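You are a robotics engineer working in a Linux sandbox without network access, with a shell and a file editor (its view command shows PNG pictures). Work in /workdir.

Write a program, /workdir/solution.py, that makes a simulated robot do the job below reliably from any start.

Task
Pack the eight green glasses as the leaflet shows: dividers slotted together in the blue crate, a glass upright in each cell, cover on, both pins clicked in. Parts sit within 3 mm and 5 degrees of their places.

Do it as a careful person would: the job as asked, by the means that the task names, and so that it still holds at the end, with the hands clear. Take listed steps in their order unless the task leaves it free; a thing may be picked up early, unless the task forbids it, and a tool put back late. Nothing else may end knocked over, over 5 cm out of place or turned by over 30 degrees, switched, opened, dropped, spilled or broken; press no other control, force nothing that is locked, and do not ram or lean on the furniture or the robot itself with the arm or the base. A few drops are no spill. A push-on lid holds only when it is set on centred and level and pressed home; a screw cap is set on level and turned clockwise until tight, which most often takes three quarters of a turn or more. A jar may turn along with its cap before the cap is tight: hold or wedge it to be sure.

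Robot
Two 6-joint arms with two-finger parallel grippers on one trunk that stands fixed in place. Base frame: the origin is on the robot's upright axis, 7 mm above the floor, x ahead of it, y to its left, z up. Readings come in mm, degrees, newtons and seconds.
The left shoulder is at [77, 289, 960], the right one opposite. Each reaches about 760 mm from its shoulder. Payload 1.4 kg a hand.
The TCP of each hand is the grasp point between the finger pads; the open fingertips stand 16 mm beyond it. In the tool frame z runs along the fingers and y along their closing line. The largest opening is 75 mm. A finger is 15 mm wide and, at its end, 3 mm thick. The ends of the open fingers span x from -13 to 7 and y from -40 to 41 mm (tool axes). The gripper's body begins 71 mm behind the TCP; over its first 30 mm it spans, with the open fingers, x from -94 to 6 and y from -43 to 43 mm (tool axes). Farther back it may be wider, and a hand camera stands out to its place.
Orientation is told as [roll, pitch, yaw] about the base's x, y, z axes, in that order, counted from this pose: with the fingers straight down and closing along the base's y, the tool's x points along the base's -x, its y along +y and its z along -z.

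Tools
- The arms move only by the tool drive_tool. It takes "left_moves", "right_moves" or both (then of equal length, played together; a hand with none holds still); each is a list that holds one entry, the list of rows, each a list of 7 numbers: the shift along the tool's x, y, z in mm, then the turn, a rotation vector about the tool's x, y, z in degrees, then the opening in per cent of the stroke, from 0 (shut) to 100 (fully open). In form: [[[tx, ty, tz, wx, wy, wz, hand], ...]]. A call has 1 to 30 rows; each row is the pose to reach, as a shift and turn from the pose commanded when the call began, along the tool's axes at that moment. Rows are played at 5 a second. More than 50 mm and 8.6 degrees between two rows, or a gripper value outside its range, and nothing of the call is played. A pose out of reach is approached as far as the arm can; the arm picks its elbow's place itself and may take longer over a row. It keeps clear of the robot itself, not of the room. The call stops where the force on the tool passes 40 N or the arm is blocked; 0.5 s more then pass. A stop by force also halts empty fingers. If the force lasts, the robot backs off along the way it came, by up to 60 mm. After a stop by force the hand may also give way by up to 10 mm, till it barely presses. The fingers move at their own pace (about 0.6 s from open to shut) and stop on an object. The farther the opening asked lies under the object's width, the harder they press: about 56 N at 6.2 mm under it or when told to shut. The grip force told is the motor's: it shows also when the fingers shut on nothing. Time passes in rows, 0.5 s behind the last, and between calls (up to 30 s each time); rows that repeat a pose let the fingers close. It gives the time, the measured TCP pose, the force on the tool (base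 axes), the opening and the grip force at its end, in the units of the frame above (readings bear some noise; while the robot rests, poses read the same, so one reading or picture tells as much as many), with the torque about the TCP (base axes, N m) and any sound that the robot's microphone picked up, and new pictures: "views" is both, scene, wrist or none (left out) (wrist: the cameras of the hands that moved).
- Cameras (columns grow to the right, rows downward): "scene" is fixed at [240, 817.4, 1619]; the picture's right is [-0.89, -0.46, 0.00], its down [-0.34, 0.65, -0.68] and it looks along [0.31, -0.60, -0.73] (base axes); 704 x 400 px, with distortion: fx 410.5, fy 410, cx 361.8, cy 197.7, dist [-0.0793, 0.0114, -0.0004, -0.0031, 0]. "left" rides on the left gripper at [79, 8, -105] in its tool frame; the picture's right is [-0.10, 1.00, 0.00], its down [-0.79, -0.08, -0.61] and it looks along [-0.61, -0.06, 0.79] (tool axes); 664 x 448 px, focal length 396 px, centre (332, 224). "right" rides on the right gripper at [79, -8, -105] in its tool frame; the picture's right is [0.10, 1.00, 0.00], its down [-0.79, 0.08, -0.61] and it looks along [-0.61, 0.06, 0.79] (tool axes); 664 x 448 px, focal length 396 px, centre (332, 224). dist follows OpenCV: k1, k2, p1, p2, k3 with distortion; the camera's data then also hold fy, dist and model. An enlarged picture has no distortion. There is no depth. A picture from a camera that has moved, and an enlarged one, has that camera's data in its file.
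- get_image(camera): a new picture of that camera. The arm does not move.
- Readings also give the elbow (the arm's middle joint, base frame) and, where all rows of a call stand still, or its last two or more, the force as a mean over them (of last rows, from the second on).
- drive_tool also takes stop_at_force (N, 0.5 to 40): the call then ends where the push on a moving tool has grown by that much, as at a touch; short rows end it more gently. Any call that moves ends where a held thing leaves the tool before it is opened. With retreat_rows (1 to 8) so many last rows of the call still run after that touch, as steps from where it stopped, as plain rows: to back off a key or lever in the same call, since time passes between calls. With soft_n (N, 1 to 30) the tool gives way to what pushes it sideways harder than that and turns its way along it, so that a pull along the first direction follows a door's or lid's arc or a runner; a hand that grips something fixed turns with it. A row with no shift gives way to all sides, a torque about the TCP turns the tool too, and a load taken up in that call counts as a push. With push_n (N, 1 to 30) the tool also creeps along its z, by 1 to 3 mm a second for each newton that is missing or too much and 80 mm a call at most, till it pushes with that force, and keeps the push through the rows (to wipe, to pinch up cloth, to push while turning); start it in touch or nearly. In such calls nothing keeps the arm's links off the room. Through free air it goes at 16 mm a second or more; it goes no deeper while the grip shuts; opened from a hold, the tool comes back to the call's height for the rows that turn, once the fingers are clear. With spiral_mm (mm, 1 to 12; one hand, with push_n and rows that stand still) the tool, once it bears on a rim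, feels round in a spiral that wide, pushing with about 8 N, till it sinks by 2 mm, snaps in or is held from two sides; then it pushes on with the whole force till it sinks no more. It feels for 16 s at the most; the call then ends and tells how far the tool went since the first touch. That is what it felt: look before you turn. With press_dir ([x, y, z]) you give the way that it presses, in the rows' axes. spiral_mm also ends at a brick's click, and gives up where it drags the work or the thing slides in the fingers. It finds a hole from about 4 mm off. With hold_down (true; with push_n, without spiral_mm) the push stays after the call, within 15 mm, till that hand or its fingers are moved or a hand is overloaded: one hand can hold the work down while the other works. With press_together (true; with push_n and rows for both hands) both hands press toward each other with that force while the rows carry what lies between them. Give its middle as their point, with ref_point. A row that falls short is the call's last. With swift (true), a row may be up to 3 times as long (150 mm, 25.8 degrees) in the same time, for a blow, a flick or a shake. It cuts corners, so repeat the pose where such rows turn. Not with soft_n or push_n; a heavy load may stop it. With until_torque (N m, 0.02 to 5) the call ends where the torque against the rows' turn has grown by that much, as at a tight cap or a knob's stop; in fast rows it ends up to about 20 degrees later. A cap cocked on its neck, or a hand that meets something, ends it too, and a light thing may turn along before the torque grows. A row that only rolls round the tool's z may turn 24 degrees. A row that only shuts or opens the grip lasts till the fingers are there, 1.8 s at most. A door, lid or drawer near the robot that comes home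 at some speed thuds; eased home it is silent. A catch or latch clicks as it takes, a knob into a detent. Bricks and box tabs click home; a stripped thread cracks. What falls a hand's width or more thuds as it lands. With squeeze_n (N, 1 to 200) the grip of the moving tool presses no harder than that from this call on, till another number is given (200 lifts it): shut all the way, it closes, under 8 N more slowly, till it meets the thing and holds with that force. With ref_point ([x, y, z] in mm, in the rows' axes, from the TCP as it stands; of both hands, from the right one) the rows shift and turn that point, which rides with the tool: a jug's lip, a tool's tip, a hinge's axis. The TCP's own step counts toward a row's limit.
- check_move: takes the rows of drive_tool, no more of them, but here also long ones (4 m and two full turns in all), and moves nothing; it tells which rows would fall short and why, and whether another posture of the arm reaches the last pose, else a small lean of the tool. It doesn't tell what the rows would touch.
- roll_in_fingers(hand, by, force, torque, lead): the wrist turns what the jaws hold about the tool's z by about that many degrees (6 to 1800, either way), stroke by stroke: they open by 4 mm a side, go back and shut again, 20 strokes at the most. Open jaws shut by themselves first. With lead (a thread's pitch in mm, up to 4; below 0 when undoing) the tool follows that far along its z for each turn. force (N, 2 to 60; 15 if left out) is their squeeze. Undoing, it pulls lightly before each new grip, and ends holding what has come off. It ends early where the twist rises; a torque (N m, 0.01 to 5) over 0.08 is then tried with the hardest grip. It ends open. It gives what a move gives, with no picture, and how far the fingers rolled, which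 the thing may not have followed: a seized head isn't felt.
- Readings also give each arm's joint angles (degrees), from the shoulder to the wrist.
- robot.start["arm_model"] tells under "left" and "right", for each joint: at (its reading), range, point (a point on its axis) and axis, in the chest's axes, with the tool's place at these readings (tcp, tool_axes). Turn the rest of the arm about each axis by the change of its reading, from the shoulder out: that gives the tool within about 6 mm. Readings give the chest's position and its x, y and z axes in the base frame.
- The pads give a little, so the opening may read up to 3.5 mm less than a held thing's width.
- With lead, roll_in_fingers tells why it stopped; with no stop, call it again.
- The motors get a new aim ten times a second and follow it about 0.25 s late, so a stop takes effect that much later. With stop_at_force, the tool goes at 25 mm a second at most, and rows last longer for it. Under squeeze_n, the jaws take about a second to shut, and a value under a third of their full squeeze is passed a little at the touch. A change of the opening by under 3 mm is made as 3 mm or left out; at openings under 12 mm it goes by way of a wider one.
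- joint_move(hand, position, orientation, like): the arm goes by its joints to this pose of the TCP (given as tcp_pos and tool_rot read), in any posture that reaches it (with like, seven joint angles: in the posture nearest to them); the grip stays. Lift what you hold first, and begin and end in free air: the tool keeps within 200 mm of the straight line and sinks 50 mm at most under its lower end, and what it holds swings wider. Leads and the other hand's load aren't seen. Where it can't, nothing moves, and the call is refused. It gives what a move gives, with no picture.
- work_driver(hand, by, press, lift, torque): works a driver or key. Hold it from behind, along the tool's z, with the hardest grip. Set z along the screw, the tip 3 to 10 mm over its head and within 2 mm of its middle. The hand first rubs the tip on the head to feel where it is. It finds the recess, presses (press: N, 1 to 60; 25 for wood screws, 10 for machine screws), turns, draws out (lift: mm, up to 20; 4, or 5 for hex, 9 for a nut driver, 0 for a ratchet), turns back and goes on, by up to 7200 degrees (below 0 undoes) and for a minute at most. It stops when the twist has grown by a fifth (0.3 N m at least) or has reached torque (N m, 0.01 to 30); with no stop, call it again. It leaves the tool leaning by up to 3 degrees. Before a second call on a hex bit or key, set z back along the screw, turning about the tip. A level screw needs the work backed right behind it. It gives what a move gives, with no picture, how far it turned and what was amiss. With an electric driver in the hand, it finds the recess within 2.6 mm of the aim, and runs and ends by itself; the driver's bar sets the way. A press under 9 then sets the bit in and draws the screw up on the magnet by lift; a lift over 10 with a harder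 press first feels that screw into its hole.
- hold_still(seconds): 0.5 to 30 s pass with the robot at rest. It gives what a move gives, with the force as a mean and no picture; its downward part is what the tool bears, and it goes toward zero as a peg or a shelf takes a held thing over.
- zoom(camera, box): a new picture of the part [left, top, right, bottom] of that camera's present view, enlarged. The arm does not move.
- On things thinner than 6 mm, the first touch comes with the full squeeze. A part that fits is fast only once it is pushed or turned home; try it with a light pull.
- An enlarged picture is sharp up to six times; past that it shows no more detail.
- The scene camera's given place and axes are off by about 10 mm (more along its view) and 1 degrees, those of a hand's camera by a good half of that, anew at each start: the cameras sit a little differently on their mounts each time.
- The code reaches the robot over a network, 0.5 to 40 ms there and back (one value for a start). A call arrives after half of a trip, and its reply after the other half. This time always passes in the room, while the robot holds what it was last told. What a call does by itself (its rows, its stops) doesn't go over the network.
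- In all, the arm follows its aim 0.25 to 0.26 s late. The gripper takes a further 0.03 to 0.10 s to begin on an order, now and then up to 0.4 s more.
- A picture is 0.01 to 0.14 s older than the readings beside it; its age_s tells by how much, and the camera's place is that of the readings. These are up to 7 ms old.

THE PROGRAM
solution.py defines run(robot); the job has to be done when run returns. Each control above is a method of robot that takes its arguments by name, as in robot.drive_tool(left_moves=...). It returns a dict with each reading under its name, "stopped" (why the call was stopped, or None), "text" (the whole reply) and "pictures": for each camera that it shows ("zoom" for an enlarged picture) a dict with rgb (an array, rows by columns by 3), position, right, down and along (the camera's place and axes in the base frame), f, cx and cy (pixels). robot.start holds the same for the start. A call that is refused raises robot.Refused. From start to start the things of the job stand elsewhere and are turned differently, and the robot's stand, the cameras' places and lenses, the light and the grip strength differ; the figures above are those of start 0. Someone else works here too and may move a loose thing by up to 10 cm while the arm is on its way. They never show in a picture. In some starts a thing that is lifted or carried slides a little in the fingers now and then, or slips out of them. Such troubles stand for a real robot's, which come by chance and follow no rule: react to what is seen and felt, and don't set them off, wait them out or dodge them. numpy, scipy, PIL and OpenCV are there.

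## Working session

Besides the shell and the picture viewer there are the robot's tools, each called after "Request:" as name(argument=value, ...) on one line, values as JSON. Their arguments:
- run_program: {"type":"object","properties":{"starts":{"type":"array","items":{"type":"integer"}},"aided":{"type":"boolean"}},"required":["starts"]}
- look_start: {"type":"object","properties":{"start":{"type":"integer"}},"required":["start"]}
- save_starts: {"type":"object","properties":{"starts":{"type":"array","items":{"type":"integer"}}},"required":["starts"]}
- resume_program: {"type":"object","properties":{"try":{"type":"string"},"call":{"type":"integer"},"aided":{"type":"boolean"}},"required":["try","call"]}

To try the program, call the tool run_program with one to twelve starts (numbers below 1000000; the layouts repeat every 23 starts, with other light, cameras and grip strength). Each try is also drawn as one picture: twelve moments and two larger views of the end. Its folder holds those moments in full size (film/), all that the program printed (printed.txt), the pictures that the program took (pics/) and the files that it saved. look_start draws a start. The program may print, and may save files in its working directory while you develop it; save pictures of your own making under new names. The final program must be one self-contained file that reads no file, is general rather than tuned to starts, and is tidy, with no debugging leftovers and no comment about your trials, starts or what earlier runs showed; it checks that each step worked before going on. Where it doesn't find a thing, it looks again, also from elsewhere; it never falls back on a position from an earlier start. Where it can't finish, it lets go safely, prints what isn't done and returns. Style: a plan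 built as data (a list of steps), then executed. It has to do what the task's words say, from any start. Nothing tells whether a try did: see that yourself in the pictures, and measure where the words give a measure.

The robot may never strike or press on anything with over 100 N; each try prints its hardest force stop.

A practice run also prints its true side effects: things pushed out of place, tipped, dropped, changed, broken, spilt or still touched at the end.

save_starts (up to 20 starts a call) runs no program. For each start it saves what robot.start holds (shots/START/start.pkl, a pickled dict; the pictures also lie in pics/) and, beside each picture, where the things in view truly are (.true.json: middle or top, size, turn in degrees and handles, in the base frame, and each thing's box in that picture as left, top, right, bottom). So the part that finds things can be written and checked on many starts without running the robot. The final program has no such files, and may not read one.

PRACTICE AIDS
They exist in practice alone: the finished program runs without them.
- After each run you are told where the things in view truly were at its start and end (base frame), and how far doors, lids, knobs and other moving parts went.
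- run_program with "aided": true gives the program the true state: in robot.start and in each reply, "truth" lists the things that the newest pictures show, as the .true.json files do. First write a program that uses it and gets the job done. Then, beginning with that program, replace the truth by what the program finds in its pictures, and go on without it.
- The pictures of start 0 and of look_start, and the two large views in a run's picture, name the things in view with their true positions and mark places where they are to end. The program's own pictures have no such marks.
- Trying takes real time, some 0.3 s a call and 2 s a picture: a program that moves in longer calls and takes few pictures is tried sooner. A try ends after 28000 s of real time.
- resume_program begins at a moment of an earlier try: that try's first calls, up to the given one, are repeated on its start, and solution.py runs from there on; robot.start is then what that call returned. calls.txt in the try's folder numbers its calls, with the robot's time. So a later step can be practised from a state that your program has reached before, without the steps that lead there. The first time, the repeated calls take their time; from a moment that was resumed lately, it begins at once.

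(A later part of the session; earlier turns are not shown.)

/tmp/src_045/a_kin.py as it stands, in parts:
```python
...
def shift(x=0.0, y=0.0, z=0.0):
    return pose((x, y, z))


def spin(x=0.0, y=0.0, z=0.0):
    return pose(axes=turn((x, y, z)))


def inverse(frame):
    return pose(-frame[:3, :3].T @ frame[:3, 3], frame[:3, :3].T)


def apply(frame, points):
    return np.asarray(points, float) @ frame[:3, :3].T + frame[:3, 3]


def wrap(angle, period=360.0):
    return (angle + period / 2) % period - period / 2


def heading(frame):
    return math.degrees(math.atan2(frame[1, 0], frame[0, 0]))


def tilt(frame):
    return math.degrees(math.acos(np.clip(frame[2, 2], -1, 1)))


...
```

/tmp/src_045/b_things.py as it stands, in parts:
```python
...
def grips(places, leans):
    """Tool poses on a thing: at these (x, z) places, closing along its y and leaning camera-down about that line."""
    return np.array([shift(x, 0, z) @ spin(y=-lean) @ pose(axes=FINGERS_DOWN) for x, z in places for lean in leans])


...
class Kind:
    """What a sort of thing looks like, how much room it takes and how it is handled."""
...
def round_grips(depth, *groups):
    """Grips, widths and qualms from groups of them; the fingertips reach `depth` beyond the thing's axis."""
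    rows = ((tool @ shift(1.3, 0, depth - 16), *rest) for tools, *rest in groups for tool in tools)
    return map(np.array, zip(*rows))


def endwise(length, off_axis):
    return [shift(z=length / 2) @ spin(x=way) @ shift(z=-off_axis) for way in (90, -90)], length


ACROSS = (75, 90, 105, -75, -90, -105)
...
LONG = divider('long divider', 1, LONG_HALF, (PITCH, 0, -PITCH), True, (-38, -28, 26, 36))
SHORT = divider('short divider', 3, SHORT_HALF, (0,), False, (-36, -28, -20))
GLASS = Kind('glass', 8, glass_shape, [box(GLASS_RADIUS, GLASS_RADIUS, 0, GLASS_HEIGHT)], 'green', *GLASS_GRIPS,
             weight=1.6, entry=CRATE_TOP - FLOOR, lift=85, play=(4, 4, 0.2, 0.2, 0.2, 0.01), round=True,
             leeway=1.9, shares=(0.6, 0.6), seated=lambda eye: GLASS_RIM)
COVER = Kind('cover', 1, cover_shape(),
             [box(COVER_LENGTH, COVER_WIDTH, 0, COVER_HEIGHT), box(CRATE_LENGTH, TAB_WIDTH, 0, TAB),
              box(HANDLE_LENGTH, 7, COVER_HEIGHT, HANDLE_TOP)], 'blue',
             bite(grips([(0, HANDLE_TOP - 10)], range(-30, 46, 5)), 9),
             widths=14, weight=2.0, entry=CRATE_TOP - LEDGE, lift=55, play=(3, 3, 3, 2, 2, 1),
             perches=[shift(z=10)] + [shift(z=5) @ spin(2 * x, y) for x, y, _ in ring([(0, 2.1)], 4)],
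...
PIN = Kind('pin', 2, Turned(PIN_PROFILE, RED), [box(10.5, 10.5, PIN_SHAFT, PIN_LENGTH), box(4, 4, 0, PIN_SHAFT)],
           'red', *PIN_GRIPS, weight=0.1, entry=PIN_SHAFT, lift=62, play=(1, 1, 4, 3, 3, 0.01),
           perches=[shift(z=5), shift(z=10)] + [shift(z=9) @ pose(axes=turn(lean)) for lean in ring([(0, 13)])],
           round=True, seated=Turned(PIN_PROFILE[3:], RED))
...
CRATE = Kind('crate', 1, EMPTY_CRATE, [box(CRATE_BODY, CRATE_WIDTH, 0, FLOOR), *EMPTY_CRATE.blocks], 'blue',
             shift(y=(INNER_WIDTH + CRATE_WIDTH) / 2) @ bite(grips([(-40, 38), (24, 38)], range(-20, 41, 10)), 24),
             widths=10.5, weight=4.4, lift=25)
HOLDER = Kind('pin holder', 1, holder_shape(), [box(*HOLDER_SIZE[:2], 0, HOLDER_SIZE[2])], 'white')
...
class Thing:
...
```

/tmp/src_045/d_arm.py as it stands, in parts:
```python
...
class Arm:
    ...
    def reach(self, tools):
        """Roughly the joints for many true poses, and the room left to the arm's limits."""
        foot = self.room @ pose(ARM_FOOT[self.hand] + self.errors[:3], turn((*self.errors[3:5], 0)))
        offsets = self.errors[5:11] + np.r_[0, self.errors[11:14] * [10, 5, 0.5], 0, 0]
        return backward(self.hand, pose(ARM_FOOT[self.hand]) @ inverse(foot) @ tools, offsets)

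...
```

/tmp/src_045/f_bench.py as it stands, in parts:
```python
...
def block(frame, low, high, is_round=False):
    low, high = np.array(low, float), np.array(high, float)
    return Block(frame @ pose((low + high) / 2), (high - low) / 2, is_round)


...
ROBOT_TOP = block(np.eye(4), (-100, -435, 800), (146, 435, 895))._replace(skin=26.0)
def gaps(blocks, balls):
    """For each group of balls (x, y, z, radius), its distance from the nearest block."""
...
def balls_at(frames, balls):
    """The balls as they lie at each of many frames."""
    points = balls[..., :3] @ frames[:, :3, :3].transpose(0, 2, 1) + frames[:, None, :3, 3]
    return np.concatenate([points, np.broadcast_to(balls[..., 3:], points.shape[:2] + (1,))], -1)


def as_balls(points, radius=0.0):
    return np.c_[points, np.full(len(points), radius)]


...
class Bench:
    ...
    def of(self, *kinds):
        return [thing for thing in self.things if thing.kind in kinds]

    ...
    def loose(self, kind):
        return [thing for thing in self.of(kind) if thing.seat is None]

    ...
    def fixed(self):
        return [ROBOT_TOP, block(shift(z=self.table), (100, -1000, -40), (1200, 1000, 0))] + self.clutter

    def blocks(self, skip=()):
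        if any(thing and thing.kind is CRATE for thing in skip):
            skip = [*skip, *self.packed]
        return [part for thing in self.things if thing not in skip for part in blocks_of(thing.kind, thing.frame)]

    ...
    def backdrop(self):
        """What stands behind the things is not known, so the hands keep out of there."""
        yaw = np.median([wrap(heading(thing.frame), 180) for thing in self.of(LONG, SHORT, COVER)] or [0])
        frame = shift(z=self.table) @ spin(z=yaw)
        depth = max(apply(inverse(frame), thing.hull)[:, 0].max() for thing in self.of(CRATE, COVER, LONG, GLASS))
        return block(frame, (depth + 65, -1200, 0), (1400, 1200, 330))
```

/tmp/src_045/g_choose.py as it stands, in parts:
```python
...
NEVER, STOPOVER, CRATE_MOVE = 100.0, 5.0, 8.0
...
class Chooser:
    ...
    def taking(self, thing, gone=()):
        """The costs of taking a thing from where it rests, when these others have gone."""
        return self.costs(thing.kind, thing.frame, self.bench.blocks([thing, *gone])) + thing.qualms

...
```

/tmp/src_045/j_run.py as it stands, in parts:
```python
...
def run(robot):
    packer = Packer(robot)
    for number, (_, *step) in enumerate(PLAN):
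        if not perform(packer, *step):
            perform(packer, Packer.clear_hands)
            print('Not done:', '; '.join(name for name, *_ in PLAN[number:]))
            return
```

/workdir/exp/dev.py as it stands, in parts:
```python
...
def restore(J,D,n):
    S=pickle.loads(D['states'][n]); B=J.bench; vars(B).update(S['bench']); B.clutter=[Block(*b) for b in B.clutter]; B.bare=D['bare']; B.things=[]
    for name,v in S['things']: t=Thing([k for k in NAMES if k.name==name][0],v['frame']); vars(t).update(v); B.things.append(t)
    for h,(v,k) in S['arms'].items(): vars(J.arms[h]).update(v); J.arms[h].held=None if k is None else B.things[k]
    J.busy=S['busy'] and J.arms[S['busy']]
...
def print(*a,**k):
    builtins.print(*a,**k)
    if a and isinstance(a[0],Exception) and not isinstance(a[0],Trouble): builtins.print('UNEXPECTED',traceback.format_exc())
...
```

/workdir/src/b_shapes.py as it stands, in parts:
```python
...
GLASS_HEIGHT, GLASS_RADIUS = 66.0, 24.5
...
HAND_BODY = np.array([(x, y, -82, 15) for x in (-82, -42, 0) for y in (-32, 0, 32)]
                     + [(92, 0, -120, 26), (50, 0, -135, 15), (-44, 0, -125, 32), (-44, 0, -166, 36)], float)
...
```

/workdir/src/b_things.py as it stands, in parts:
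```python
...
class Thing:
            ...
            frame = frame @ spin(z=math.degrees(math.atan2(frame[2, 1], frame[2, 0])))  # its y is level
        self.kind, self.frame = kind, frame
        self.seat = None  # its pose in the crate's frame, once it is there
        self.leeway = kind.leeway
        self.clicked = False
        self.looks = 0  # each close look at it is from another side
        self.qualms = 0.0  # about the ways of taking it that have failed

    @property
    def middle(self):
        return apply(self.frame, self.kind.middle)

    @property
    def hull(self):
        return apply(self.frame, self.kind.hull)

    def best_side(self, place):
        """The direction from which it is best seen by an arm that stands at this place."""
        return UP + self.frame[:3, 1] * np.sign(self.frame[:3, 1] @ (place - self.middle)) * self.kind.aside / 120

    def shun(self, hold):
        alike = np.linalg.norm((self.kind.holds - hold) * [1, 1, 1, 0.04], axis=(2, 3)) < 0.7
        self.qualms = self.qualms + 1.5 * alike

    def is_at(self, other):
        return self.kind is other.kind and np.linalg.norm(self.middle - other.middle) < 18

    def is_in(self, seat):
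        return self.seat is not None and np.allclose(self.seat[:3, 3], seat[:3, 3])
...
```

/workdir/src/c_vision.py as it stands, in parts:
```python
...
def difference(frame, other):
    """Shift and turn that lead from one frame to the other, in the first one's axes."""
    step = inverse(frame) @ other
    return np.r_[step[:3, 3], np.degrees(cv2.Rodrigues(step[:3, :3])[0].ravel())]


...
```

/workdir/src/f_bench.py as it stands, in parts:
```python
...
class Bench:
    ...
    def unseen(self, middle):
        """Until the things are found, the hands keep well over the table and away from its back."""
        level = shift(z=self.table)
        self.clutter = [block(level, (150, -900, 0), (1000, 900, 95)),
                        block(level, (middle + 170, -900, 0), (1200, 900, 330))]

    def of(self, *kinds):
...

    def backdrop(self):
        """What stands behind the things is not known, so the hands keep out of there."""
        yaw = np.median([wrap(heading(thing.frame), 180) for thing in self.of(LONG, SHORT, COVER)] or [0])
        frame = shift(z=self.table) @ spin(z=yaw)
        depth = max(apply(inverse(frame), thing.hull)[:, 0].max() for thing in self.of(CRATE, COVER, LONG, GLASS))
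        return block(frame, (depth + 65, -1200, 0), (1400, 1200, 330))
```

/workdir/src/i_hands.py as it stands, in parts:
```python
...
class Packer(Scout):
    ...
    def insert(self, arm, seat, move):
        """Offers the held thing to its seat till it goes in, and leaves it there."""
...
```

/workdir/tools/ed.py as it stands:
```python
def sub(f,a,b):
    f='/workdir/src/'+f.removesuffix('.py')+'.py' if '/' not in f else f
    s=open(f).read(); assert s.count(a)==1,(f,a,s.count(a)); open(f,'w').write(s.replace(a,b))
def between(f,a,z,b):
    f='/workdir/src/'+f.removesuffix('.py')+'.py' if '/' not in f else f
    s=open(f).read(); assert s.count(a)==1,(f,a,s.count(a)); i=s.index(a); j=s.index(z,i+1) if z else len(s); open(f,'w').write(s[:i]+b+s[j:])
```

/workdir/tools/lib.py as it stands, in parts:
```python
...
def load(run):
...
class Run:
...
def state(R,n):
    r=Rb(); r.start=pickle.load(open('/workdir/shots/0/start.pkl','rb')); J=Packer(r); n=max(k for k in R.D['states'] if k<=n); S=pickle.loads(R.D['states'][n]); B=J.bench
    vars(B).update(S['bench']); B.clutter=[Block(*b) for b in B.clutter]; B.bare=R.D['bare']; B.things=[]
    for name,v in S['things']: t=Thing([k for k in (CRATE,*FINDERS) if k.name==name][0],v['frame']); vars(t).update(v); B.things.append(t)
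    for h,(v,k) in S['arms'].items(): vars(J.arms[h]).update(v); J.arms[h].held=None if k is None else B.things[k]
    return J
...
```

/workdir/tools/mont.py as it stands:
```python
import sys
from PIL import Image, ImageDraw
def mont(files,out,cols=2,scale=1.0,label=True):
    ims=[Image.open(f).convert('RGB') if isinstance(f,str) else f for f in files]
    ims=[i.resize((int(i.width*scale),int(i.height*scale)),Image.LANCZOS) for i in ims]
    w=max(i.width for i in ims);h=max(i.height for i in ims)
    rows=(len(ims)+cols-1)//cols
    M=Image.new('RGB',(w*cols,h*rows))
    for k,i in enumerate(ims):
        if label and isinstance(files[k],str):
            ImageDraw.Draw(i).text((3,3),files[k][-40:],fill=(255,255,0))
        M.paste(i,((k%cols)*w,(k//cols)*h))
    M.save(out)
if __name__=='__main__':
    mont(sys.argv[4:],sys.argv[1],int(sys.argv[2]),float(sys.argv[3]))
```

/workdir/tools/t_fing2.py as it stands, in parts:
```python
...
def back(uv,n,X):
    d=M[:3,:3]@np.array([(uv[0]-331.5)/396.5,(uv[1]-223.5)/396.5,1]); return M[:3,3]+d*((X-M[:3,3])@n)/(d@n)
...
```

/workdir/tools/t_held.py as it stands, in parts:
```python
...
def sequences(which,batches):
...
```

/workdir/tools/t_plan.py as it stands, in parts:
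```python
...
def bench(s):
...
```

```bash
cd /workdir && cat src/g_choose.py
```

```text
# ---------------------------------------------------------------- choosing hands and grips
# Each way to hold a thing somewhere has a cost, in an array by arm, twin and grip.

NEVER, STOPOVER, CRATE_MOVE = 100.0, 5.0, 8.0
Move = namedtuple('Move', 'cost arm twin grip goal_twin')
WAYS = [spin(z=way) for way in range(0, 360, 30)]
RESTS = {  # how a thing can be set down for a while, each with its cost; a glass set down at a slant rights itself
    GLASS: [(0, np.eye(4))] + [(2, shift(z=5.6) @ way @ spin(y=15)) for way in WAYS]
    + [(9, shift(z=23.2) @ way @ spin(y=88) @ shift(z=-33)) for way in WAYS[::2]],
    PIN: [(0, shift(z=10.1) @ way @ spin(y=87) @ shift(z=-29)) for way in WAYS],
}


def crowding(gap):
    return np.where(gap > 0.3, 6 * np.exp(-np.maximum(gap, 0) / 2.5), NEVER)


class Chooser:
    def __init__(self, bench, arms):
        self.bench, self.arms = bench, arms

    def strains(self, kind, frame, wary=0):
        """The costs of reach, of lean and of coming near what stays where it is; `wary` is that of bare reach."""
        tools = frame @ kind.holds
        costs = np.full((len(self.arms),) + tools.shape[:2], NEVER)
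        rolls = (tilt(frame) > 45) & (abs(kind.grips[:, 2, 1]) < 0.5)
        askew = np.where(rolls, 0.12 if kind is PIN else 0.3, 0.45) if kind.round else 0.8
        upright = np.argwhere((tools[..., 2, 2] < -0.35) & (abs(tools[..., 2, 1]) < askew))
        tools = tools[tuple(upright.T)]
        height = min(apply(frame, kind.hull)[:, 2].min(), self.bench.table + BOARD)
        ground = block(shift(*frame[:2, 3], height), *box(300, 300, -30, 0))
        for cost, arm in zip(costs, self.arms):
            joints, room = arm.reach(np.array([tools, shift(z=kind.lift) @ tools]))
            room = np.minimum(room, 160 - joints[..., 2]).min(0)
            good = room > 1
            if good.any():
                cost[tuple(upright[good].T)] = (
                    5 / (room[good] + 2) + wary * (room[good] < 3) + 4 * (1 + tools[good, 2, 2]) + 8 * tools[good, 2, 1] ** 2
                    + 0.3 * (joints[0, good, 5] / 120) ** 2 + 0.5 * (joints[0, good, 4] / 45) ** 2
                    + crowding(gaps([*self.bench.fixed, ground], balls_at(tools[good], HAND_BODY)) - 2))
        return costs + kind.qualms

    @staticmethod
    def crowded(kind, frame, blocks, asked=True):
        """The costs of the open hand coming near these blocks, by twin and grip."""
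        costs = np.zeros(kind.holds.shape[:2])
        asked = np.nonzero(np.broadcast_to(asked, costs.shape))
        if len(asked[0]):
            hands = balls_at(frame @ kind.holds[asked], gripper_balls(kind.widths[asked[1]] + SPARE))
            costs[asked] = crowding(gaps(blocks, hands))
        return costs

    def costs(self, kind, frame, blocks):
        costs = self.strains(kind, frame)
        return costs + self.crowded(kind, frame, blocks, costs.min(0) < NEVER)

    def taking(self, thing, gone=()):
        """The costs of taking a thing from where it rests, when these others have gone."""
        return self.costs(thing.kind, thing.frame, self.bench.blocks([thing, *gone])) + thing.qualms

    def leaving(self, thing, goal):
        return self.costs(thing.kind, goal, self.bench.blocks([thing]))

    def move(self, taking, leaving):
        both = taking.min(1) + leaving.min(1)
        arm, grip = np.unravel_index(both.argmin(), both.shape)
        return Move(both.min(), arm, taking[arm, :, grip].argmin(), grip, leaving[arm, :, grip].argmin())

    def push(self, pin):
        """The arm that best presses on a pin's head, and its tool's pose there in the pin's frame."""
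        costs = self.costs(PIN_HEAD, pin.frame, self.bench.blocks([pin]))
        arm, twin, grip = np.unravel_index(costs.argmin(), costs.shape)
        if costs.min() >= NEVER:
            raise Trouble('no hand can press on the pin')
        return arm, PIN_HEAD.holds[twin, grip]

    @staticmethod
    def pairing(things, takings, leavings):
        """Which thing best goes to which seat: rows of cost, thing and seat."""
        kind, leavings, costs = things[0].kind, np.min(leavings, 2), []
        for thing, taking in zip(things, np.min(takings, 2)):
            possible = (tilt(thing.frame) < 45) | (kind.grips[:, 2, 2] > -0.66)  # after a stopover
            indirect = taking.min() + leavings[..., possible].min((1, 2)) + (STOPOVER if kind.round else NEVER)
            costs.append(np.minimum((taking + leavings).min((1, 2)), indirect))
        rows, seats = linear_sum_assignment(np.power(costs, 1.5))
        return [(costs[row][seat], row, seat) for row, seat in zip(rows, seats)]

    def next_of(self, kind):
        """The thing of this kind to be packed next, and its seat."""
        bench = self.bench
        strays = sorted(bench.strays(kind), key=lambda thing: -thing.middle[2])
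        seats = [seat for seat in bench.vacant(kind)
                 if not any(other.contains(apply(bench.crate.frame @ seat, kind.middle)) for other in strays[1:])]
        leavings = [self.strains(kind, bench.crate.frame @ seat) for seat in seats]
        if not (strays or bench.loose(kind)):
            raise Trouble(f'no {kind.name} is to be seen')
        for things in (strays[:1] or bench.loose(kind), bench.of(kind)):  # if need be, a packed one moves over
            takings = [self.strains(kind, thing.frame) for thing in things]
            cost, which, where = min((cost + self.taking(things[which]).min(), which, where)
                                     for cost, which, where in sorted(self.pairing(things, takings, leavings))[:4])
            if cost < NEVER or kind is not SHORT:
                break
        return things[which], seats[where]

    def likely_hand(self, thing, goal):
        return HANDS[self.move(3 * self.strains(thing.kind, thing.frame), self.strains(thing.kind, goal)).arm]

    def stopovers(self, thing):
        """Frames at which a glass or pin can be set down, on the bare table or on a board."""
        bench = self.bench
        spots = np.reshape([*bench.spots, *COARSE.level(bench.table)[bench.bare > 30]], (-1, 3))
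        room = np.r_[np.full(len(bench.spots), 45), bench.bare[bench.bare > 30]]
        if len(spots):
            room = np.minimum(room, gaps(bench.blocks([thing]) + bench.clutter, as_balls(spots + UP * 10)[:, None]) - 10)
        while (room > 30).any():
            spot, narrow = spots[room.argmax()], 60 / (room.max() - 15)
            yield from ((narrow + qualm, pose(spot) @ rest) for qualm, rest in RESTS[thing.kind])
            room[np.linalg.norm(spots - spot, axis=1) < 40] = 0

    def route(self, thing, goal):
        """The next move of a thing, and the frame it leads to: the goal or a stopover."""
        taking, leaving = self.taking(thing), self.leaving(thing, goal)
        direct = self.move(taking, leaving)
        routes = [(direct.cost, direct, goal)]
        if thing.kind.round and direct.cost > taking.min() + leaving.min() + STOPOVER:
            def via(costs):
                turning = (costs.min((1, 2)) + leaving.min((1, 2))).min() + 3 * STOPOVER  # with one more stopover
                return self.move(taking, costs).cost + min(self.move(costs, leaving).cost, turning) + 1

            frames = sorted(self.stopovers(thing), key=lambda pair: pair[0] + via(self.strains(thing.kind, pair[1])))
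            for narrow, frame in frames[:80]:
                costs = self.leaving(thing, frame)
                routes.append((narrow + via(costs), self.move(taking, costs), frame))
        cost, move, frame = min(routes, key=lambda route: route[0])
        if cost >= NEVER:
            raise Trouble(f'no hand can take the {thing.kind.name} to its place')
        return move, frame

    def crate_places(self):
        """Frames near the crate at which it has room on the bare table, in mixed order, each with its margin."""
        bench = self.bench
        spots = COARSE.level(bench.table)[::4, ::4][bench.bare[::4, ::4] > CRATE_WIDTH + 5]
        spots = spots[np.linalg.norm(spots - bench.crate.frame[:3, 3], axis=1) < 260]
        foot, blocks = lattice(*box(CRATE_BODY, CRATE_WIDTH, 0, 0), 20), bench.blocks([bench.crate]) + bench.clutter
        for k in np.random.default_rng(0).permutation(60 * len(spots)):
            frame = pose(spots[k // 60]) @ spin(z=6 * k % 360)
            margin = COARSE.at(bench.bare, apply(frame, foot)).min() - 7
            if margin > 0:
                margin = min(margin, gaps(blocks, as_balls(apply(frame, CRATE.hull))[None])[0] - 14)
            if margin > 0:
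                yield frame, margin

    def crate_move(self):
        """A move that brings the crate to where the rest of the packing is much easier, or None."""
        bench, crate = self.bench, self.bench.crate
        work, inside, gone = [], blocks_of(CRATE, np.eye(4)), [crate]
        for kind, seats in SEATS.items():
            gone += bench.of(kind)
            takings = [self.taking(thing, gone) for thing in bench.loose(kind)]
            if takings:
                work.append((kind, takings, [(seat, self.crowded(kind, seat, inside)) for seat in bench.vacant(kind)]))
            inside += [part for seat in seats for part in blocks_of(kind, seat)]

        def effort(frame, limit):
            """The next divider has to go in here; for the rest the crate can be moved again, till it holds glasses."""
            dividers, rest, total = [], 0.0, 0.0
            for kind, takings, seats in sorted(work, key=lambda part: part[0] is GLASS):
                leavings = [self.strains(kind, frame @ seat, 9) + crowded for seat, crowded in seats]
                pairs = self.pairing(bench.loose(kind), takings, leavings)
                costs = sorted(cost - takings[thing].min() for cost, thing, _ in pairs)
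                dividers, rest = (dividers + costs, rest) if kind in (LONG, SHORT) else (dividers, rest + sum(costs))
                total = dividers[0] + np.minimum(dividers[1:], 50).sum() + min(rest, 48) if dividers else rest
                if total > limit:
                    break
            return total

        least, best = effort(crate.frame, np.inf) - CRATE_MOVE, None
        if least < 24:
            return None
        taking = self.taking(crate)
        for frame, margin in itertools.islice(self.crate_places(), 700):
            if (taking + self.strains(CRATE, frame)).min() < NEVER:
                cost = np.linalg.norm(frame[:3, 3] - crate.frame[:3, 3]) / 60 + 12 / (margin + 3)
                cost += effort(frame, least - cost)
                costs = cost + taking + (self.leaving(crate, frame) if cost < least else 0)
                if costs.min() < least:
                    arm, twin, grip = np.unravel_index(costs.argmin(), costs.shape)
                    least, best = costs.min(), (Move(costs.min(), arm, twin, grip, twin), frame)
        return best
```

```bash
cd /workdir && sed -n '/^ARM_FOOT/,$p' src/a_kin.py; cat > /tmp/t.py <<'E'
import sys; sys.path.insert(0,'/workdir/tools')
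from lib import *
for r in ('63','71'):
    R=Run(r); J=state(R,9999); B=J.bench; g=B.loose(GLASS)[0]
    print(r,g.middle,g.frame[:3,2],B.table,'backdrop gap',gaps(B.clutter[:1],as_balls(g.hull)[None]))
    a=J.arms['right']; tools=(g.frame@GLASS.holds).reshape(-1,4,4); j,room=a.reach(tools); room2=a.reach(shift(z=85)@tools)[1]
    ok=(room>0)&(tools[:,2,2]<-0.1)&(abs(tools[:,2,1])<.45)
    for i in np.flatnonzero(ok): print('grip',i%len(GLASS.grips),'lean %.0f askew %.2f room %.1f %.1f'%(180-tilt(tools[i]),tools[i,2,1],room[i],room2[i]),j[i],[round(gaps([b],balls_at(tools[i][None],HAND_BODY))[0]) for b in B.fixed[1:3]])
E
python3 /tmp/t.py
```

```text
ARM_FOOT = {'left': np.array([60.0, 300.0, 960.0]), 'right': np.array([60.0, -300.0, 960.0])}
SHOULDER, UPPER_ARM, FOREARM, WRIST, TOOL_SIDE, TOOL_LENGTH = 20.0, 264.0, 252.24, 74.0, 44.0, 166.3
ELBOW_BEND = 13.76
JOINT_LOW = np.array([-148.0, -88.0, 2.0, -88.0, -88.0, -118.0])
JOINT_HIGH = np.array([148.0, 118.0, 175.0, 88.0, 88.0, 118.0])


def chain(hand, q):
    """Tool pose, a point on each joint's axis and the axes themselves."""
    a, s, e, p, w, r = np.radians(q)
    out = np.array([math.cos(a), math.sin(a), 0.0])
    side = np.array([-out[1], out[0], 0.0])

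    def link(angle):
        return out * math.sin(angle) + UP * math.cos(angle)

    shoulder = ARM_FOOT[hand] + SHOULDER * out
    elbow = shoulder + UPPER_ARM * link(s)
    wrist = elbow + FOREARM * link(s + e - math.radians(ELBOW_BEND))
    along, across = link(s + e + p), link(s + e + p + math.pi / 2)
    palm = wrist + WRIST * along
    z = along * math.cos(w) - side * math.sin(w)
    y = side * math.cos(w) + along * math.sin(w)
    x, y = across * math.cos(r) + y * math.sin(r), y * math.cos(r) - across * math.sin(r)
    tool = pose(palm + TOOL_SIDE * x + TOOL_LENGTH * z, np.array([x, y, z]).T)
    return (tool, np.array([ARM_FOOT[hand], shoulder, elbow, wrist, palm, palm]),
            np.array([UP, side, side, side, across, z]))


def forward(hand, q):
    return chain(hand, q)[0]


def backward(hand, tools, offsets=np.zeros(6)):
    """Joints for one or many tool poses, and the room (degrees) left to the nearest limit."""
    x, y, z, place = (tools[..., :3, k] for k in range(4))
    palm = place - TOOL_SIDE * x - TOOL_LENGTH * z - ARM_FOOT[hand]
    a = np.arctan2(palm[..., 1], palm[..., 0])
    c, s = np.cos(a), np.sin(a)
    pitch = np.arctan2(z[..., 0] * c + z[..., 1] * s, z[..., 2]) % (2 * np.pi)
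    w = np.arcsin(np.clip(z[..., 0] * s - z[..., 1] * c, -1, 1))
    r = np.arctan2(x[..., 1] * c - x[..., 0] * s, y[..., 1] * c - y[..., 0] * s)
    out = np.hypot(palm[..., 0], palm[..., 1]) - SHOULDER - WRIST * np.sin(pitch)
    high = palm[..., 2] - WRIST * np.cos(pitch)
    cosine = (out ** 2 + high ** 2 - UPPER_ARM ** 2 - FOREARM ** 2) / (2 * UPPER_ARM * FOREARM)
    bend = np.arccos(np.clip(cosine, -1, 1))
    shoulder = np.arctan2(out, high) - np.arctan2(FOREARM * np.sin(bend), UPPER_ARM + FOREARM * np.cos(bend))
    elbow = bend + math.radians(ELBOW_BEND)
    q = np.degrees(np.stack([a, shoulder, elbow, pitch - shoulder - elbow, w, r], -1)) - offsets
    room = np.minimum(q - JOINT_LOW, JOINT_HIGH - q).min(-1)
    stretch = np.where(cosine < 1, np.degrees(bend), (1 - cosine) * 100) - offsets[2] - 12.0
    return q, np.minimum(room, stretch)
63 [ 744.14 -419.03  760.86] [ 0.99  0.1  -0.01] 737.7750496047689 backdrop gap [-32.15]
grip 41 lean 61 askew -0.34 room 41.4 41.9 [ -9.55  70.28  67.11 -18.4   -2.23 -25.05] [-19, 42]
grip 41 lean 60 askew -0.17 room 38.1 37.9 [-11.61  70.86  63.85 -13.77  -8.69 -17.66] [-20, 40]
grip 41 lean 59 askew -0.00 room 34.0 33.4 [-13.69  72.36  59.75  -9.69 -15.31 -10.42] [-20, 38]
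grip 41 lean 60 askew 0.17 room 29.1 28.6 [-15.72  74.79  54.82  -6.17 -21.97  -3.15] [-20, 36]
grip 41 lean 61 askew 0.34 room 23.2 23.3 [-17.63  78.15  48.98  -3.25 -28.55   4.37] [-19, 34]
71 [ 745.96 -314.89  763.38] [0.45 0.89 0.  ] 738.2243228132644 backdrop gap [-26.23]
grip 43 lean 80 askew 0.00 room 36.7 45.2 [  6.79  73.53  76.25 -51.29  33.21   3.93] [-24, 51]
grip 43 lean 70 askew 0.00 room 46.5 48.1 [  5.84  69.58  72.23 -31.91  30.56   9.71] [-41, 36]
grip 43 lean 60 askew 0.00 room 36.5 34.5 [  4.66  69.42  62.23 -11.07  26.9   14.35] [-12, 19]
grip 43 lean 50 askew 0.00 room 17.3 8.4 [ 3.35 74.89 43.09 12.61 22.58 17.77] [17, 1]
```

```bash
cd /workdir && cat > /tmp/t.py <<'E'
import sys; sys.path.insert(0,'/workdir/tools')
from lib import *
ims=[]
for s in (2,17,1,4,8,13):
    d=pickle.load(open(f'shots/{s}/start.pkl','rb')); ims.append(Image.fromarray(np.uint8(d['pictures']['scene']['rgb'])))
mont(ims,'view/a.png',2,1)
E
python3 /tmp/t.py
```

```text
(no output)
```

View /workdir/view/a.png

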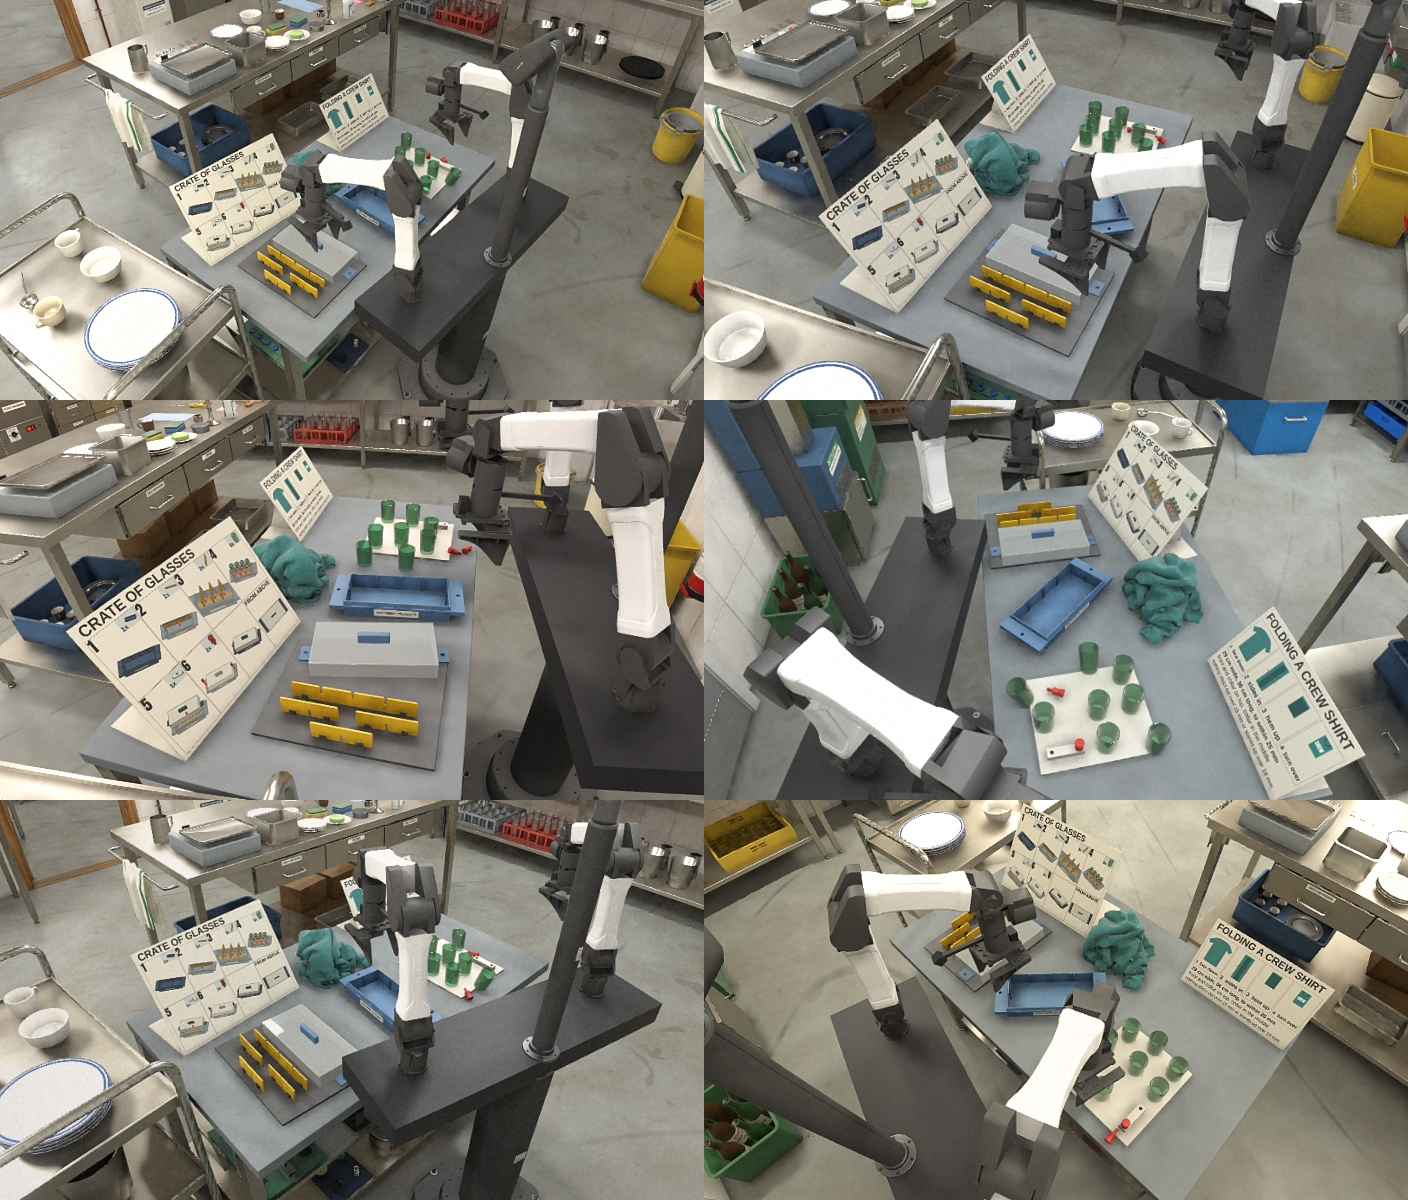

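```bash
cd /workdir && ls runs/027_start29 /tmp/src_* -d; ls runs/027_start29; cat > /tmp/t.py <<'E'
import sys; sys.path.insert(0,'/workdir/tools')
from t_held import *
# how far each glass was seen to have slid in the hand, per run
last=None
for R,ks,offers,grip in sequences('glass',['025','026','027','044','045']):
    h0=R.P[ks[0]]['hold']; h1=R.P[ks[min(2,len(ks)-1)]]['hold']; d=difference(h0,h1)
    if R.run!=last: print(); print(R.run[5:8],R.run[14:],'tip z %.1f'%apply(inverse(h0),(0,0,16))[2],end=': '); last=R.run
    print('.' if np.linalg.norm(d[[0,2,4]])<3 else '(%.0f %.0f %.0f)'%tuple(d[[0,2,4]]),end='')
E
python3 /tmp/t.py
```

```text
/tmp/src_023
/tmp/src_025
/tmp/src_027
/tmp/src_044
/tmp/src_045
runs/027_start29
calls.txt
dev.pkl
film
film.png
out.txt
pics
printed.txt
solution.py

dir 025_start0 tip z 46.3: .(2 3 0).(-2 -3 0)......(3 1 -1)(3 -1 -2).....(4 -2 -2)...
dir 025_start10 tip z 45.8: .(3 3 -0).....(2 3 -2)(2 4 -1)....
dir 025_start11 tip z 47.1: ...(3 3 -0)...(1 2 -2)
dir 025_start2 tip z 46.1: (-0 3 -0).........
dir 025_start3 tip z 44.2: (2 2 -1)(3 1 -1)...(0 -3 -1).(3 1 -3).
dir 025_start4 tip z 44.1: .(2 4 -0)...(3 3 -1)(3 4 -0)..
dir 025_start5 tip z 44.6: ....(2 3 -1).(2 4 -0).(1 3 -1)..
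dir 025_start6 tip z 45.7: ..(3 1 -1)(-0 4 2)(2 3 -1).(3 2 -0)(6 5 -0)(2 3 -0)(2 3 -2)(0 3 -0)
dir 026_start10 tip z 47.1: (2 2 -0)(2 3 -0)...(2 4 -0)..
dir 026_start11 tip z 45.3: .
dir 026_start12 tip z 45.8: ......(3 1 -0)..
dir 026_start13 tip z 46.1: (2 4 -0).(3 4 -0)....(-1 -5 1)
dir 026_start14 tip z 45.2: ..(1 3 -0).(2 3 -2).(-2 2 1)(-2 -4 -2)..
dir 026_start16 tip z 47.1: .(4 2 -1)...(3 4 -0).(4 5 -1).(6 2 -6).(3 5 -0)
dir 026_start17 tip z 45.9: .(2 3 -1)..(1 4 -0)(2 3 -3).(2 2 -1)(4 2 2)(2 3 -1)
dir 026_start18 tip z 45.3: .(2 2 -1)(2 5 -0)......(1 3 -0)
dir 026_start19 tip z 45.6: ..(3 2 -1)(4 2 -1).(1 4 0)(2 3 -0).
dir 027_start11 tip z 46.9: (3 1 -0)....(1 3 -1).(3 4 -1)(2 2 -1)..
dir 027_start13 tip z 45.4: ..(2 2 -1)..(2 3 -1)(2 5 1)(3 2 -1)(4 2 -6)
dir 027_start18 tip z 46.3: (2 5 -0).....(-1 -3 2).(3 4 0)(1 3 1)
dir 027_start26 tip z 45.0: (3 1 -1)....(5 4 2)...
dir 027_start29 tip z 45.7: ...(1 3 0)..(-0 4 -1)(-3 -3 0)
dir 027_start37 tip z 46.5: .(4 2 -3)(1 3 -1)(2 5 -0).(3 3 -1)...
dir 027_start39 tip z 46.6: ....(1 3 -0)...(-3 3 1)
dir 044_start11 tip z 45.7: ........
dir 044_start26 tip z 45.3: (3 2 -1)(3 0 -1).(1 3 1)..(2 4 -1)(-2 -3 1)
dir 044_start29 tip z 45.6: ....(3 1 -1)(3 3 -1)..(2 2 -1)(3 1 -2)(1 3 -1).
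dir 044_start56 tip z 46.8: ......(1 3 -0).(1 3 -0)
dir 044_start58 tip z 46.0: ...(2 4 -0)....
dir 044_start59 tip z 45.9: (3 3 -0)(1 3 1)(3 2 -2)(1 4 -0)..(2 5 -1).
dir 044_start61 tip z 45.9: .....(2 4 -0)..
dir 044_start62 tip z 45.8: (2 3 -0)(1 3 -0)(2 3 0)(3 4 -1)(2 3 0).(2 5 -1).
dir 045_start26 tip z 45.5: (3 1 -1)...(2 2 0)(3 3 -1).(-0 3 -0)(1 -10 -1)
dir 045_start46 tip z 46.1: (4 2 -1)(1 3 0).(-0 4 -0).(2 3 -2)(1 4 0).
dir 045_start54 tip z 46.5: ..(3 4 -1)(-1 -4 -0).(2 2 -2)..
dir 045_start55 tip z 45.7: ....(0 3 -0)(2 3 -1)..
dir 045_start63 tip z 45.9: ..(1 3 -0)(2 3 3)(1 3 0)...
dir 045_start64 tip z 45.9: (3 4 -1).......
dir 045_start65 tip z 45.5: ..(2 3 0)....(3 6 1).
dir 045_start70 tip z 44.9: (-3 -2 3)(3 2 -1).(2 2 -0)...(-1 -3 1)
dir 045_start71 tip z 46.7: .....(2 3 -0)(3 3 -1)
dir 045_start73 tip z 46.4: .(2 4 0).....(-1 4 4).
```

```bash
cd /workdir && cat tools/t_gl.py | head -40; cat exp/e_drop.py exp/e31.py; grep -n "clutter" src/*.py
```

```text
"""t_gl.py KIND runs: detection rate of loose things in logged pictures"""
from lib import *
kind,name={'g':(GLASS,'dessert'),'p':(PIN,'locking'),'l':(LONG,'long div'),'s':(SHORT,'short div'),'c':(COVER,'cover')}[sys.argv[1]]
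N=[];miss=[];false=[];t0=time.process_time();cnt=0
for run in sorted(sum((glob.glob(f'/workdir/runs/{a}*') for a in sys.argv[2:]),[])):
    R=Run(run)
    if 'states' not in R.D: continue
    n0=min(R.D['states']); B=state(R,n0).bench
    c=[t for d in R.P if d['n']<=n0 for t in d['truth'] if 'blue glass' in t['name']][-1]
    M=B.crate.frame@inverse(facing(pose((*c['centre'][:2],c['foot_top_z'][0]),turn((0,0,c['yaw']))),B.crate.frame)); fitted={f[0] for f in R.D['fits']}; seen=set()
    for k,d in enumerate(R.P):
        key=tuple((d['eye'][:3,3]/40).round())
        if k<22 or k in fitted or d['held'] or key in seen: continue
        seen.add(key); p=R.pic(k); cr=[t['centre'] for t in d['truth'] if 'blue glass' in t['name']]
        A=[(apply(M,t['centre']),t) for t in d['truth'] if name in t['name']]
        T=[(x,t) for x,t in A if p.sees(apply(pose(x)@spin(z=t['yaw']),kind.hull-kind.middle)).mean()>.95 and not(cr and np.linalg.norm(np.subtract(cr[0],t['centre']))<(160 if kind is PIN else 112))]
        if not T: continue
        F=find(kind,[p],B.table); cnt+=1
        for x,t in T:
            ok=any(np.linalg.norm(f.middle-x)<16 and abs(tilt(f.frame)-t['tilt'])<7 for f in F); near=np.linalg.norm(x-p.eye[:3,3])<300; N.append((ok,near,t['tilt']>3))
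            if not ok and near: miss.append('%s:%d(%d)'%(run.split('start')[1],k,t['tilt']))
        false+=['%s:%d'%(run.split('start')[1],k) for f in F if all(np.linalg.norm(f.middle-x)>22 for x,t in A)]
N=np.array(N)
for near in(1,0):
    for tl in(0,1): m=(N[:,1]==near)&(N[:,2]==tl); print('near',near,'tilted',tl,N[m,0].sum(),'/',m.sum(),end=' | ')
print('\nmiss',*miss,'\nfalse',*false,'cpu/pic %.2f'%((time.process_time()-t0)/cnt))

_lift=Packer.lift; COUNT={}; RNG=[]
def lift(self,arm):
    _lift(self,arm); k=arm.held.kind; COUNT[k]=COUNT.get(k,0)+1
    if not RNG: RNG.append(np.random.default_rng(int(abs(self.bench.crate.frame[0,3])*1000))); RNG.append(set(RNG[0].choice(9,3,replace=False)+1))
    if (k is GLASS and COUNT[k] in RNG[1]) or (k in(COVER,PIN,CRATE) and COUNT[k]==1): DROP['rows']=int(RNG[0].integers(1,13)); say('NOTE will drop',k.name,DROP['rows'])
Packer.lift=lift

RESUME=[('039_start26',573),('039_start29',579),('039_start47',638),('039_start50',615),('039_start53',650)]
del PLAN[5:7]; del PLAN[2:4]
def fresh(J):
    for t in J.bench.things: t.qualms=0.
    return True
PLAN.insert(2,('first',fresh))
src/f_bench.py:57:        self.clutter = []
src/f_bench.py:66:        self.clutter = [block(level, (150, -900, 0), (1000, 900, 95)),
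src/f_bench.py:128:        return [ROBOT_TOP, block(shift(z=self.table), (100, -1000, -40), (1200, 1000, 0))] + self.clutter
src/f_bench.py:237:        self.clutter = [self.backdrop()]
src/f_bench.py:242:                    self.clutter.append(block(shift(z=self.table), (*cells[0, 0] - 2, 0), (*cells[-1, -1] + 2, height)))
src/g_choose.py:115:            room = np.minimum(room, gaps(bench.blocks([thing]) + bench.clutter, as_balls(spots + UP * 10)[:, None]) - 10)
src/g_choose.py:145:        foot, blocks = lattice(*box(CRATE_BODY, CRATE_WIDTH, 0, 0), 20), bench.blocks([bench.crate]) + bench.clutter
```

```bash
cd /workdir && cat > /tmp/e.py <<'E'
import sys; sys.path.insert(0,'/workdir/tools')
from ed import *
sub('f_bench',"        self.clutter = []\n","        self.clutter, self.back = [], np.eye(4)\n")
sub('f_bench',"""        level = shift(z=self.table)
        self.clutter = [block(level, (150, -900, 0), (1000, 900, 95)),
                        block(level, (middle + 170, -900, 0), (1200, 900, 330))]
""","""        self.clutter = [block(shift(z=self.table), (150, -900, 0), (1000, 900, 95))]
        self.back = shift(middle + 170, 0, self.table)
""")
sub('f_bench',"""    @property
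    def fixed(self):
        return [ROBOT_TOP, block(shift(z=self.table), (100, -1000, -40), (1200, 1000, 0))] + self.clutter
""",'''    @property
    def scenery(self):
        """What stands at the back is not known, so the hands keep out of there, but for a bay where a thing has rolled."""
        places = apply(inverse(self.back), np.reshape([thing.middle for thing in self.things], (-1, 3)))
        bay = places[places[:, 0] > -60] + [60, 0, 0]
        parts = [(bay[:, 0].max(), -1200, 1200), (0, -1200, bay[:, 1].min() - 160),
                 (0, bay[:, 1].max() + 160, 1200)] if len(bay) else [(0, -1200, 1200)]
        return self.clutter + [block(self.back, (front, right, 0), (900, left, 330)) for front, right, left in parts]

    @property
    def fixed(self):
        return [ROBOT_TOP, block(shift(z=self.table), (100, -1000, -40), (1200, 1000, 0))] + self.scenery
''')
sub('f_bench',"        self.clutter = [self.backdrop()]\n","        self.clutter, self.back = [], self.behind_things()\n")
between('f_bench',"    def backdrop(self):",None,'''    def behind_things(self):
        yaw = np.median([wrap(heading(thing.frame), 180) for thing in self.of(LONG, SHORT, COVER)] or [0])
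        frame = shift(z=self.table) @ spin(z=yaw)
        depth = max(apply(inverse(frame), thing.hull)[:, 0].max() for thing in self.of(CRATE, COVER, LONG, GLASS))
        return frame @ shift(depth + 65)
''')
sub('g_choose',"bench.blocks([thing]) + bench.clutter","bench.blocks([thing]) + bench.scenery")
sub('g_choose',"bench.blocks([bench.crate]) + bench.clutter","bench.blocks([bench.crate]) + bench.scenery")
OLD="\n    if 'back' not in S['bench']: b=B.clutter.pop(0); B.back=b.frame@shift(-b.half[0],0,-b.half[2])"
sub('/workdir/tools/lib.py',"B.bare=R.D['bare']; B.things=[]","B.bare=R.D['bare']; B.things=[]"+OLD)
sub('/workdir/exp/dev.py',"B.bare=D['bare']; B.things=[]","B.bare=D['bare']; B.things=[]"+OLD)
E
python3 /tmp/e.py; cat > tools/t_fall.py <<'E'
"""for which places and headings of a lying last glass there is a way to take it"""
from lib import *
for r in sys.argv[1:]:
    R=Run(r); ns=sorted(R.D['states']); J=[J for J in (state(R,n) for n in ns) if J.bench.loose(GLASS)][-1]; B=J.bench; B.things.remove(B.loose(GLASS)[0])
    c=apply(inverse(B.back),np.mean(B.stood,0)); print(r,'board',np.mean(B.stood,0),'back',-c[0])
    for dx in range(300,-161,-50):
        row=[]
        for dy in (180,90,0,-90,-180):
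            n=0;m=0
            for way in range(0,360,30):
                g=Thing(GLASS,B.back@shift(c[0]+dx,c[1]+dy,23.2)@spin(z=way+7)@spin(y=88)@shift(z=-33))
                if gaps(B.blocks()+B.clutter,as_balls(g.hull)[None])[0]<0: continue
                B.things.append(g); n+=J.chooser.taking(g).min()<NEVER; m+=1; B.things.remove(g)
            row.append('%2d/%2d'%(n,m))
        print('%4d'%apply(B.back,c+[dx,0,0])[0],*row)
E
python3 tools/t_fall.py 63 71 55
```

```text
63 board [ 554.6  -348.48  745.78] back 192.2792770286493
 854  0/12  0/12  0/12  0/12  0/12
 804  0/ 6  0/12  0/12  0/12  0/12
 754  0/ 0  4/12  2/12  0/12  0/12
 704  2/ 2 12/12 12/12 11/12  5/12
 654 10/12 12/12 12/12 11/12 12/12
 604 12/12 12/12 12/12 12/12 11/12
 554  6/ 6 12/12 12/12  9/ 9 12/12
 504  0/ 0 12/12 12/12  8/ 8 12/12
 454  0/ 0 12/12 12/12  7/ 7 12/12
 404  0/ 0 12/12 12/12  8/ 8 12/12
71 board [ 498.13 -247.98  746.22] back 250.2374548962062
 796  0/ 0  0/12  0/12  0/12  0/12
 746  0/ 0  5/12  7/12  6/12  2/12
 696  0/ 0 12/12 12/12 12/12 12/12
 647  0/ 0 12/12 12/12 12/12 11/12
 597 12/12 12/12 12/12 12/12 12/12
 547 12/12 12/12 12/12 12/12 12/12
 498 12/12 12/12 12/12  8/ 8  9/ 9
 448  0/ 0 12/12 12/12  8/ 8  8/ 8
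 398  0/ 0 12/12 12/12  7/ 7 12/12
 349  0/ 0 12/12 12/12  8/ 8 12/12
55 board [ 387.76 -429.65  757.98] back 166.38297869450287
 679  3/ 4  9/12 12/12  9/12  4/12
 630  0/ 0 12/12 12/12 12/12 12/12
 581  0/ 0 12/12 12/12 12/12 12/12
 533  0/ 0 12/12 12/12 12/12 12/12
 484 12/12 12/12 12/12 12/12 12/12
 436 12/12 12/12 12/12 12/12 12/12
 387  2/ 2 12/12 12/12 12/12 12/12
 339  0/ 1 12/12 12/12  8/ 8 12/12
 290  0/ 0  7/ 7 12/12  7/ 7 12/12
 242  1/ 1 12/12 12/12  6/ 6 12/12
```

```bash
cd /workdir && cat > /tmp/t.py <<'E'
import sys; sys.path.insert(0,'/workdir/tools')
from lib import *
R=Run('63'); J=state(R,9999); B=J.bench; B.things=[t for t in B.things if t.kind not in (PIN,HOLDER) and t not in B.loose(GLASS)]; B.clutter=[]
def envelope(*groups):
    K=Kind('glass',8,glass_shape,GLASS.bulk,'green',*round_grips(12.5,*groups),lift=85,round=True); out=[]
    for way in range(0,181,15):
        lo,hi=600,900; gi=None
        for _ in range(7):
            x=(lo+hi)/2; g=Thing(K,shift(x,-300,B.table+23.2)@spin(z=way)@spin(y=88)@shift(z=-33)); B.things.append(g); c=J.chooser.taking(g); B.things.remove(g)
            if c.min()<NEVER: lo=x; gi=c.min((0,1)).argmin()
            else: hi=x
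        out.append('%d:%s'%(lo,gi))
    print(len(K.grips),*out)
base=[(grips([(0, 58)], range(-55, 81, 5)), 48.5, 0),(grips([(0, 20)], ACROSS), 46, 2), (grips([(0, 46)], ACROSS), 48, 2),(grips([(0, 12)], (130, 150, -130)), 45.4, 2), (*endwise(GLASS_HEIGHT, 16), 3)]
envelope(*base)
envelope(*base,(grips([(0, 12)], (134,138,142)), 45.4, 2))
envelope(*base,(grips([(-5, 3),(5,3)], (134,138,142)), 45.4, 2),(grips([(-5, 63),(5,63)], (-38,-42,-46)), 48.5, 2))
envelope(*base,(grips([(-5, 3),(5,3)], (134,138,142)), 45.4, 2),(grips([(-5, 63),(5,63)], (-38,-42,-46)), 48.5, 2),([shift(0,0,33)@spin(x=w)@shift(13,0,-16) for w in (90,-90)],66,3))
print(J.arms['right'].errors)
E
python3 /tmp/t.py
```

```text
45 735:40 740:40 733:40 714:40 735:43 752:43 754:43 747:43 726:43 731:3 754:3 766:3 761:3
48 766:46 768:46 759:46 735:46 735:43 752:43 754:43 747:43 726:43 731:3 754:3 766:3 761:3
57 775:46 778:46 766:46 740:46 735:43 752:43 754:43 747:43 726:43 738:54 764:54 775:54 773:54
59 775:46 778:46 766:46 740:46 742:57 761:57 766:57 757:57 735:57 738:54 764:54 775:54 773:54
[ 0.    0.    0.   -0.48 -0.46  0.   -0.17 -0.01 -0.32 -1.87  0.34  0.03  0.04  0.32 -0.84  0.93  0.21  0.4  -0.31 -0.06 -0.02]
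```

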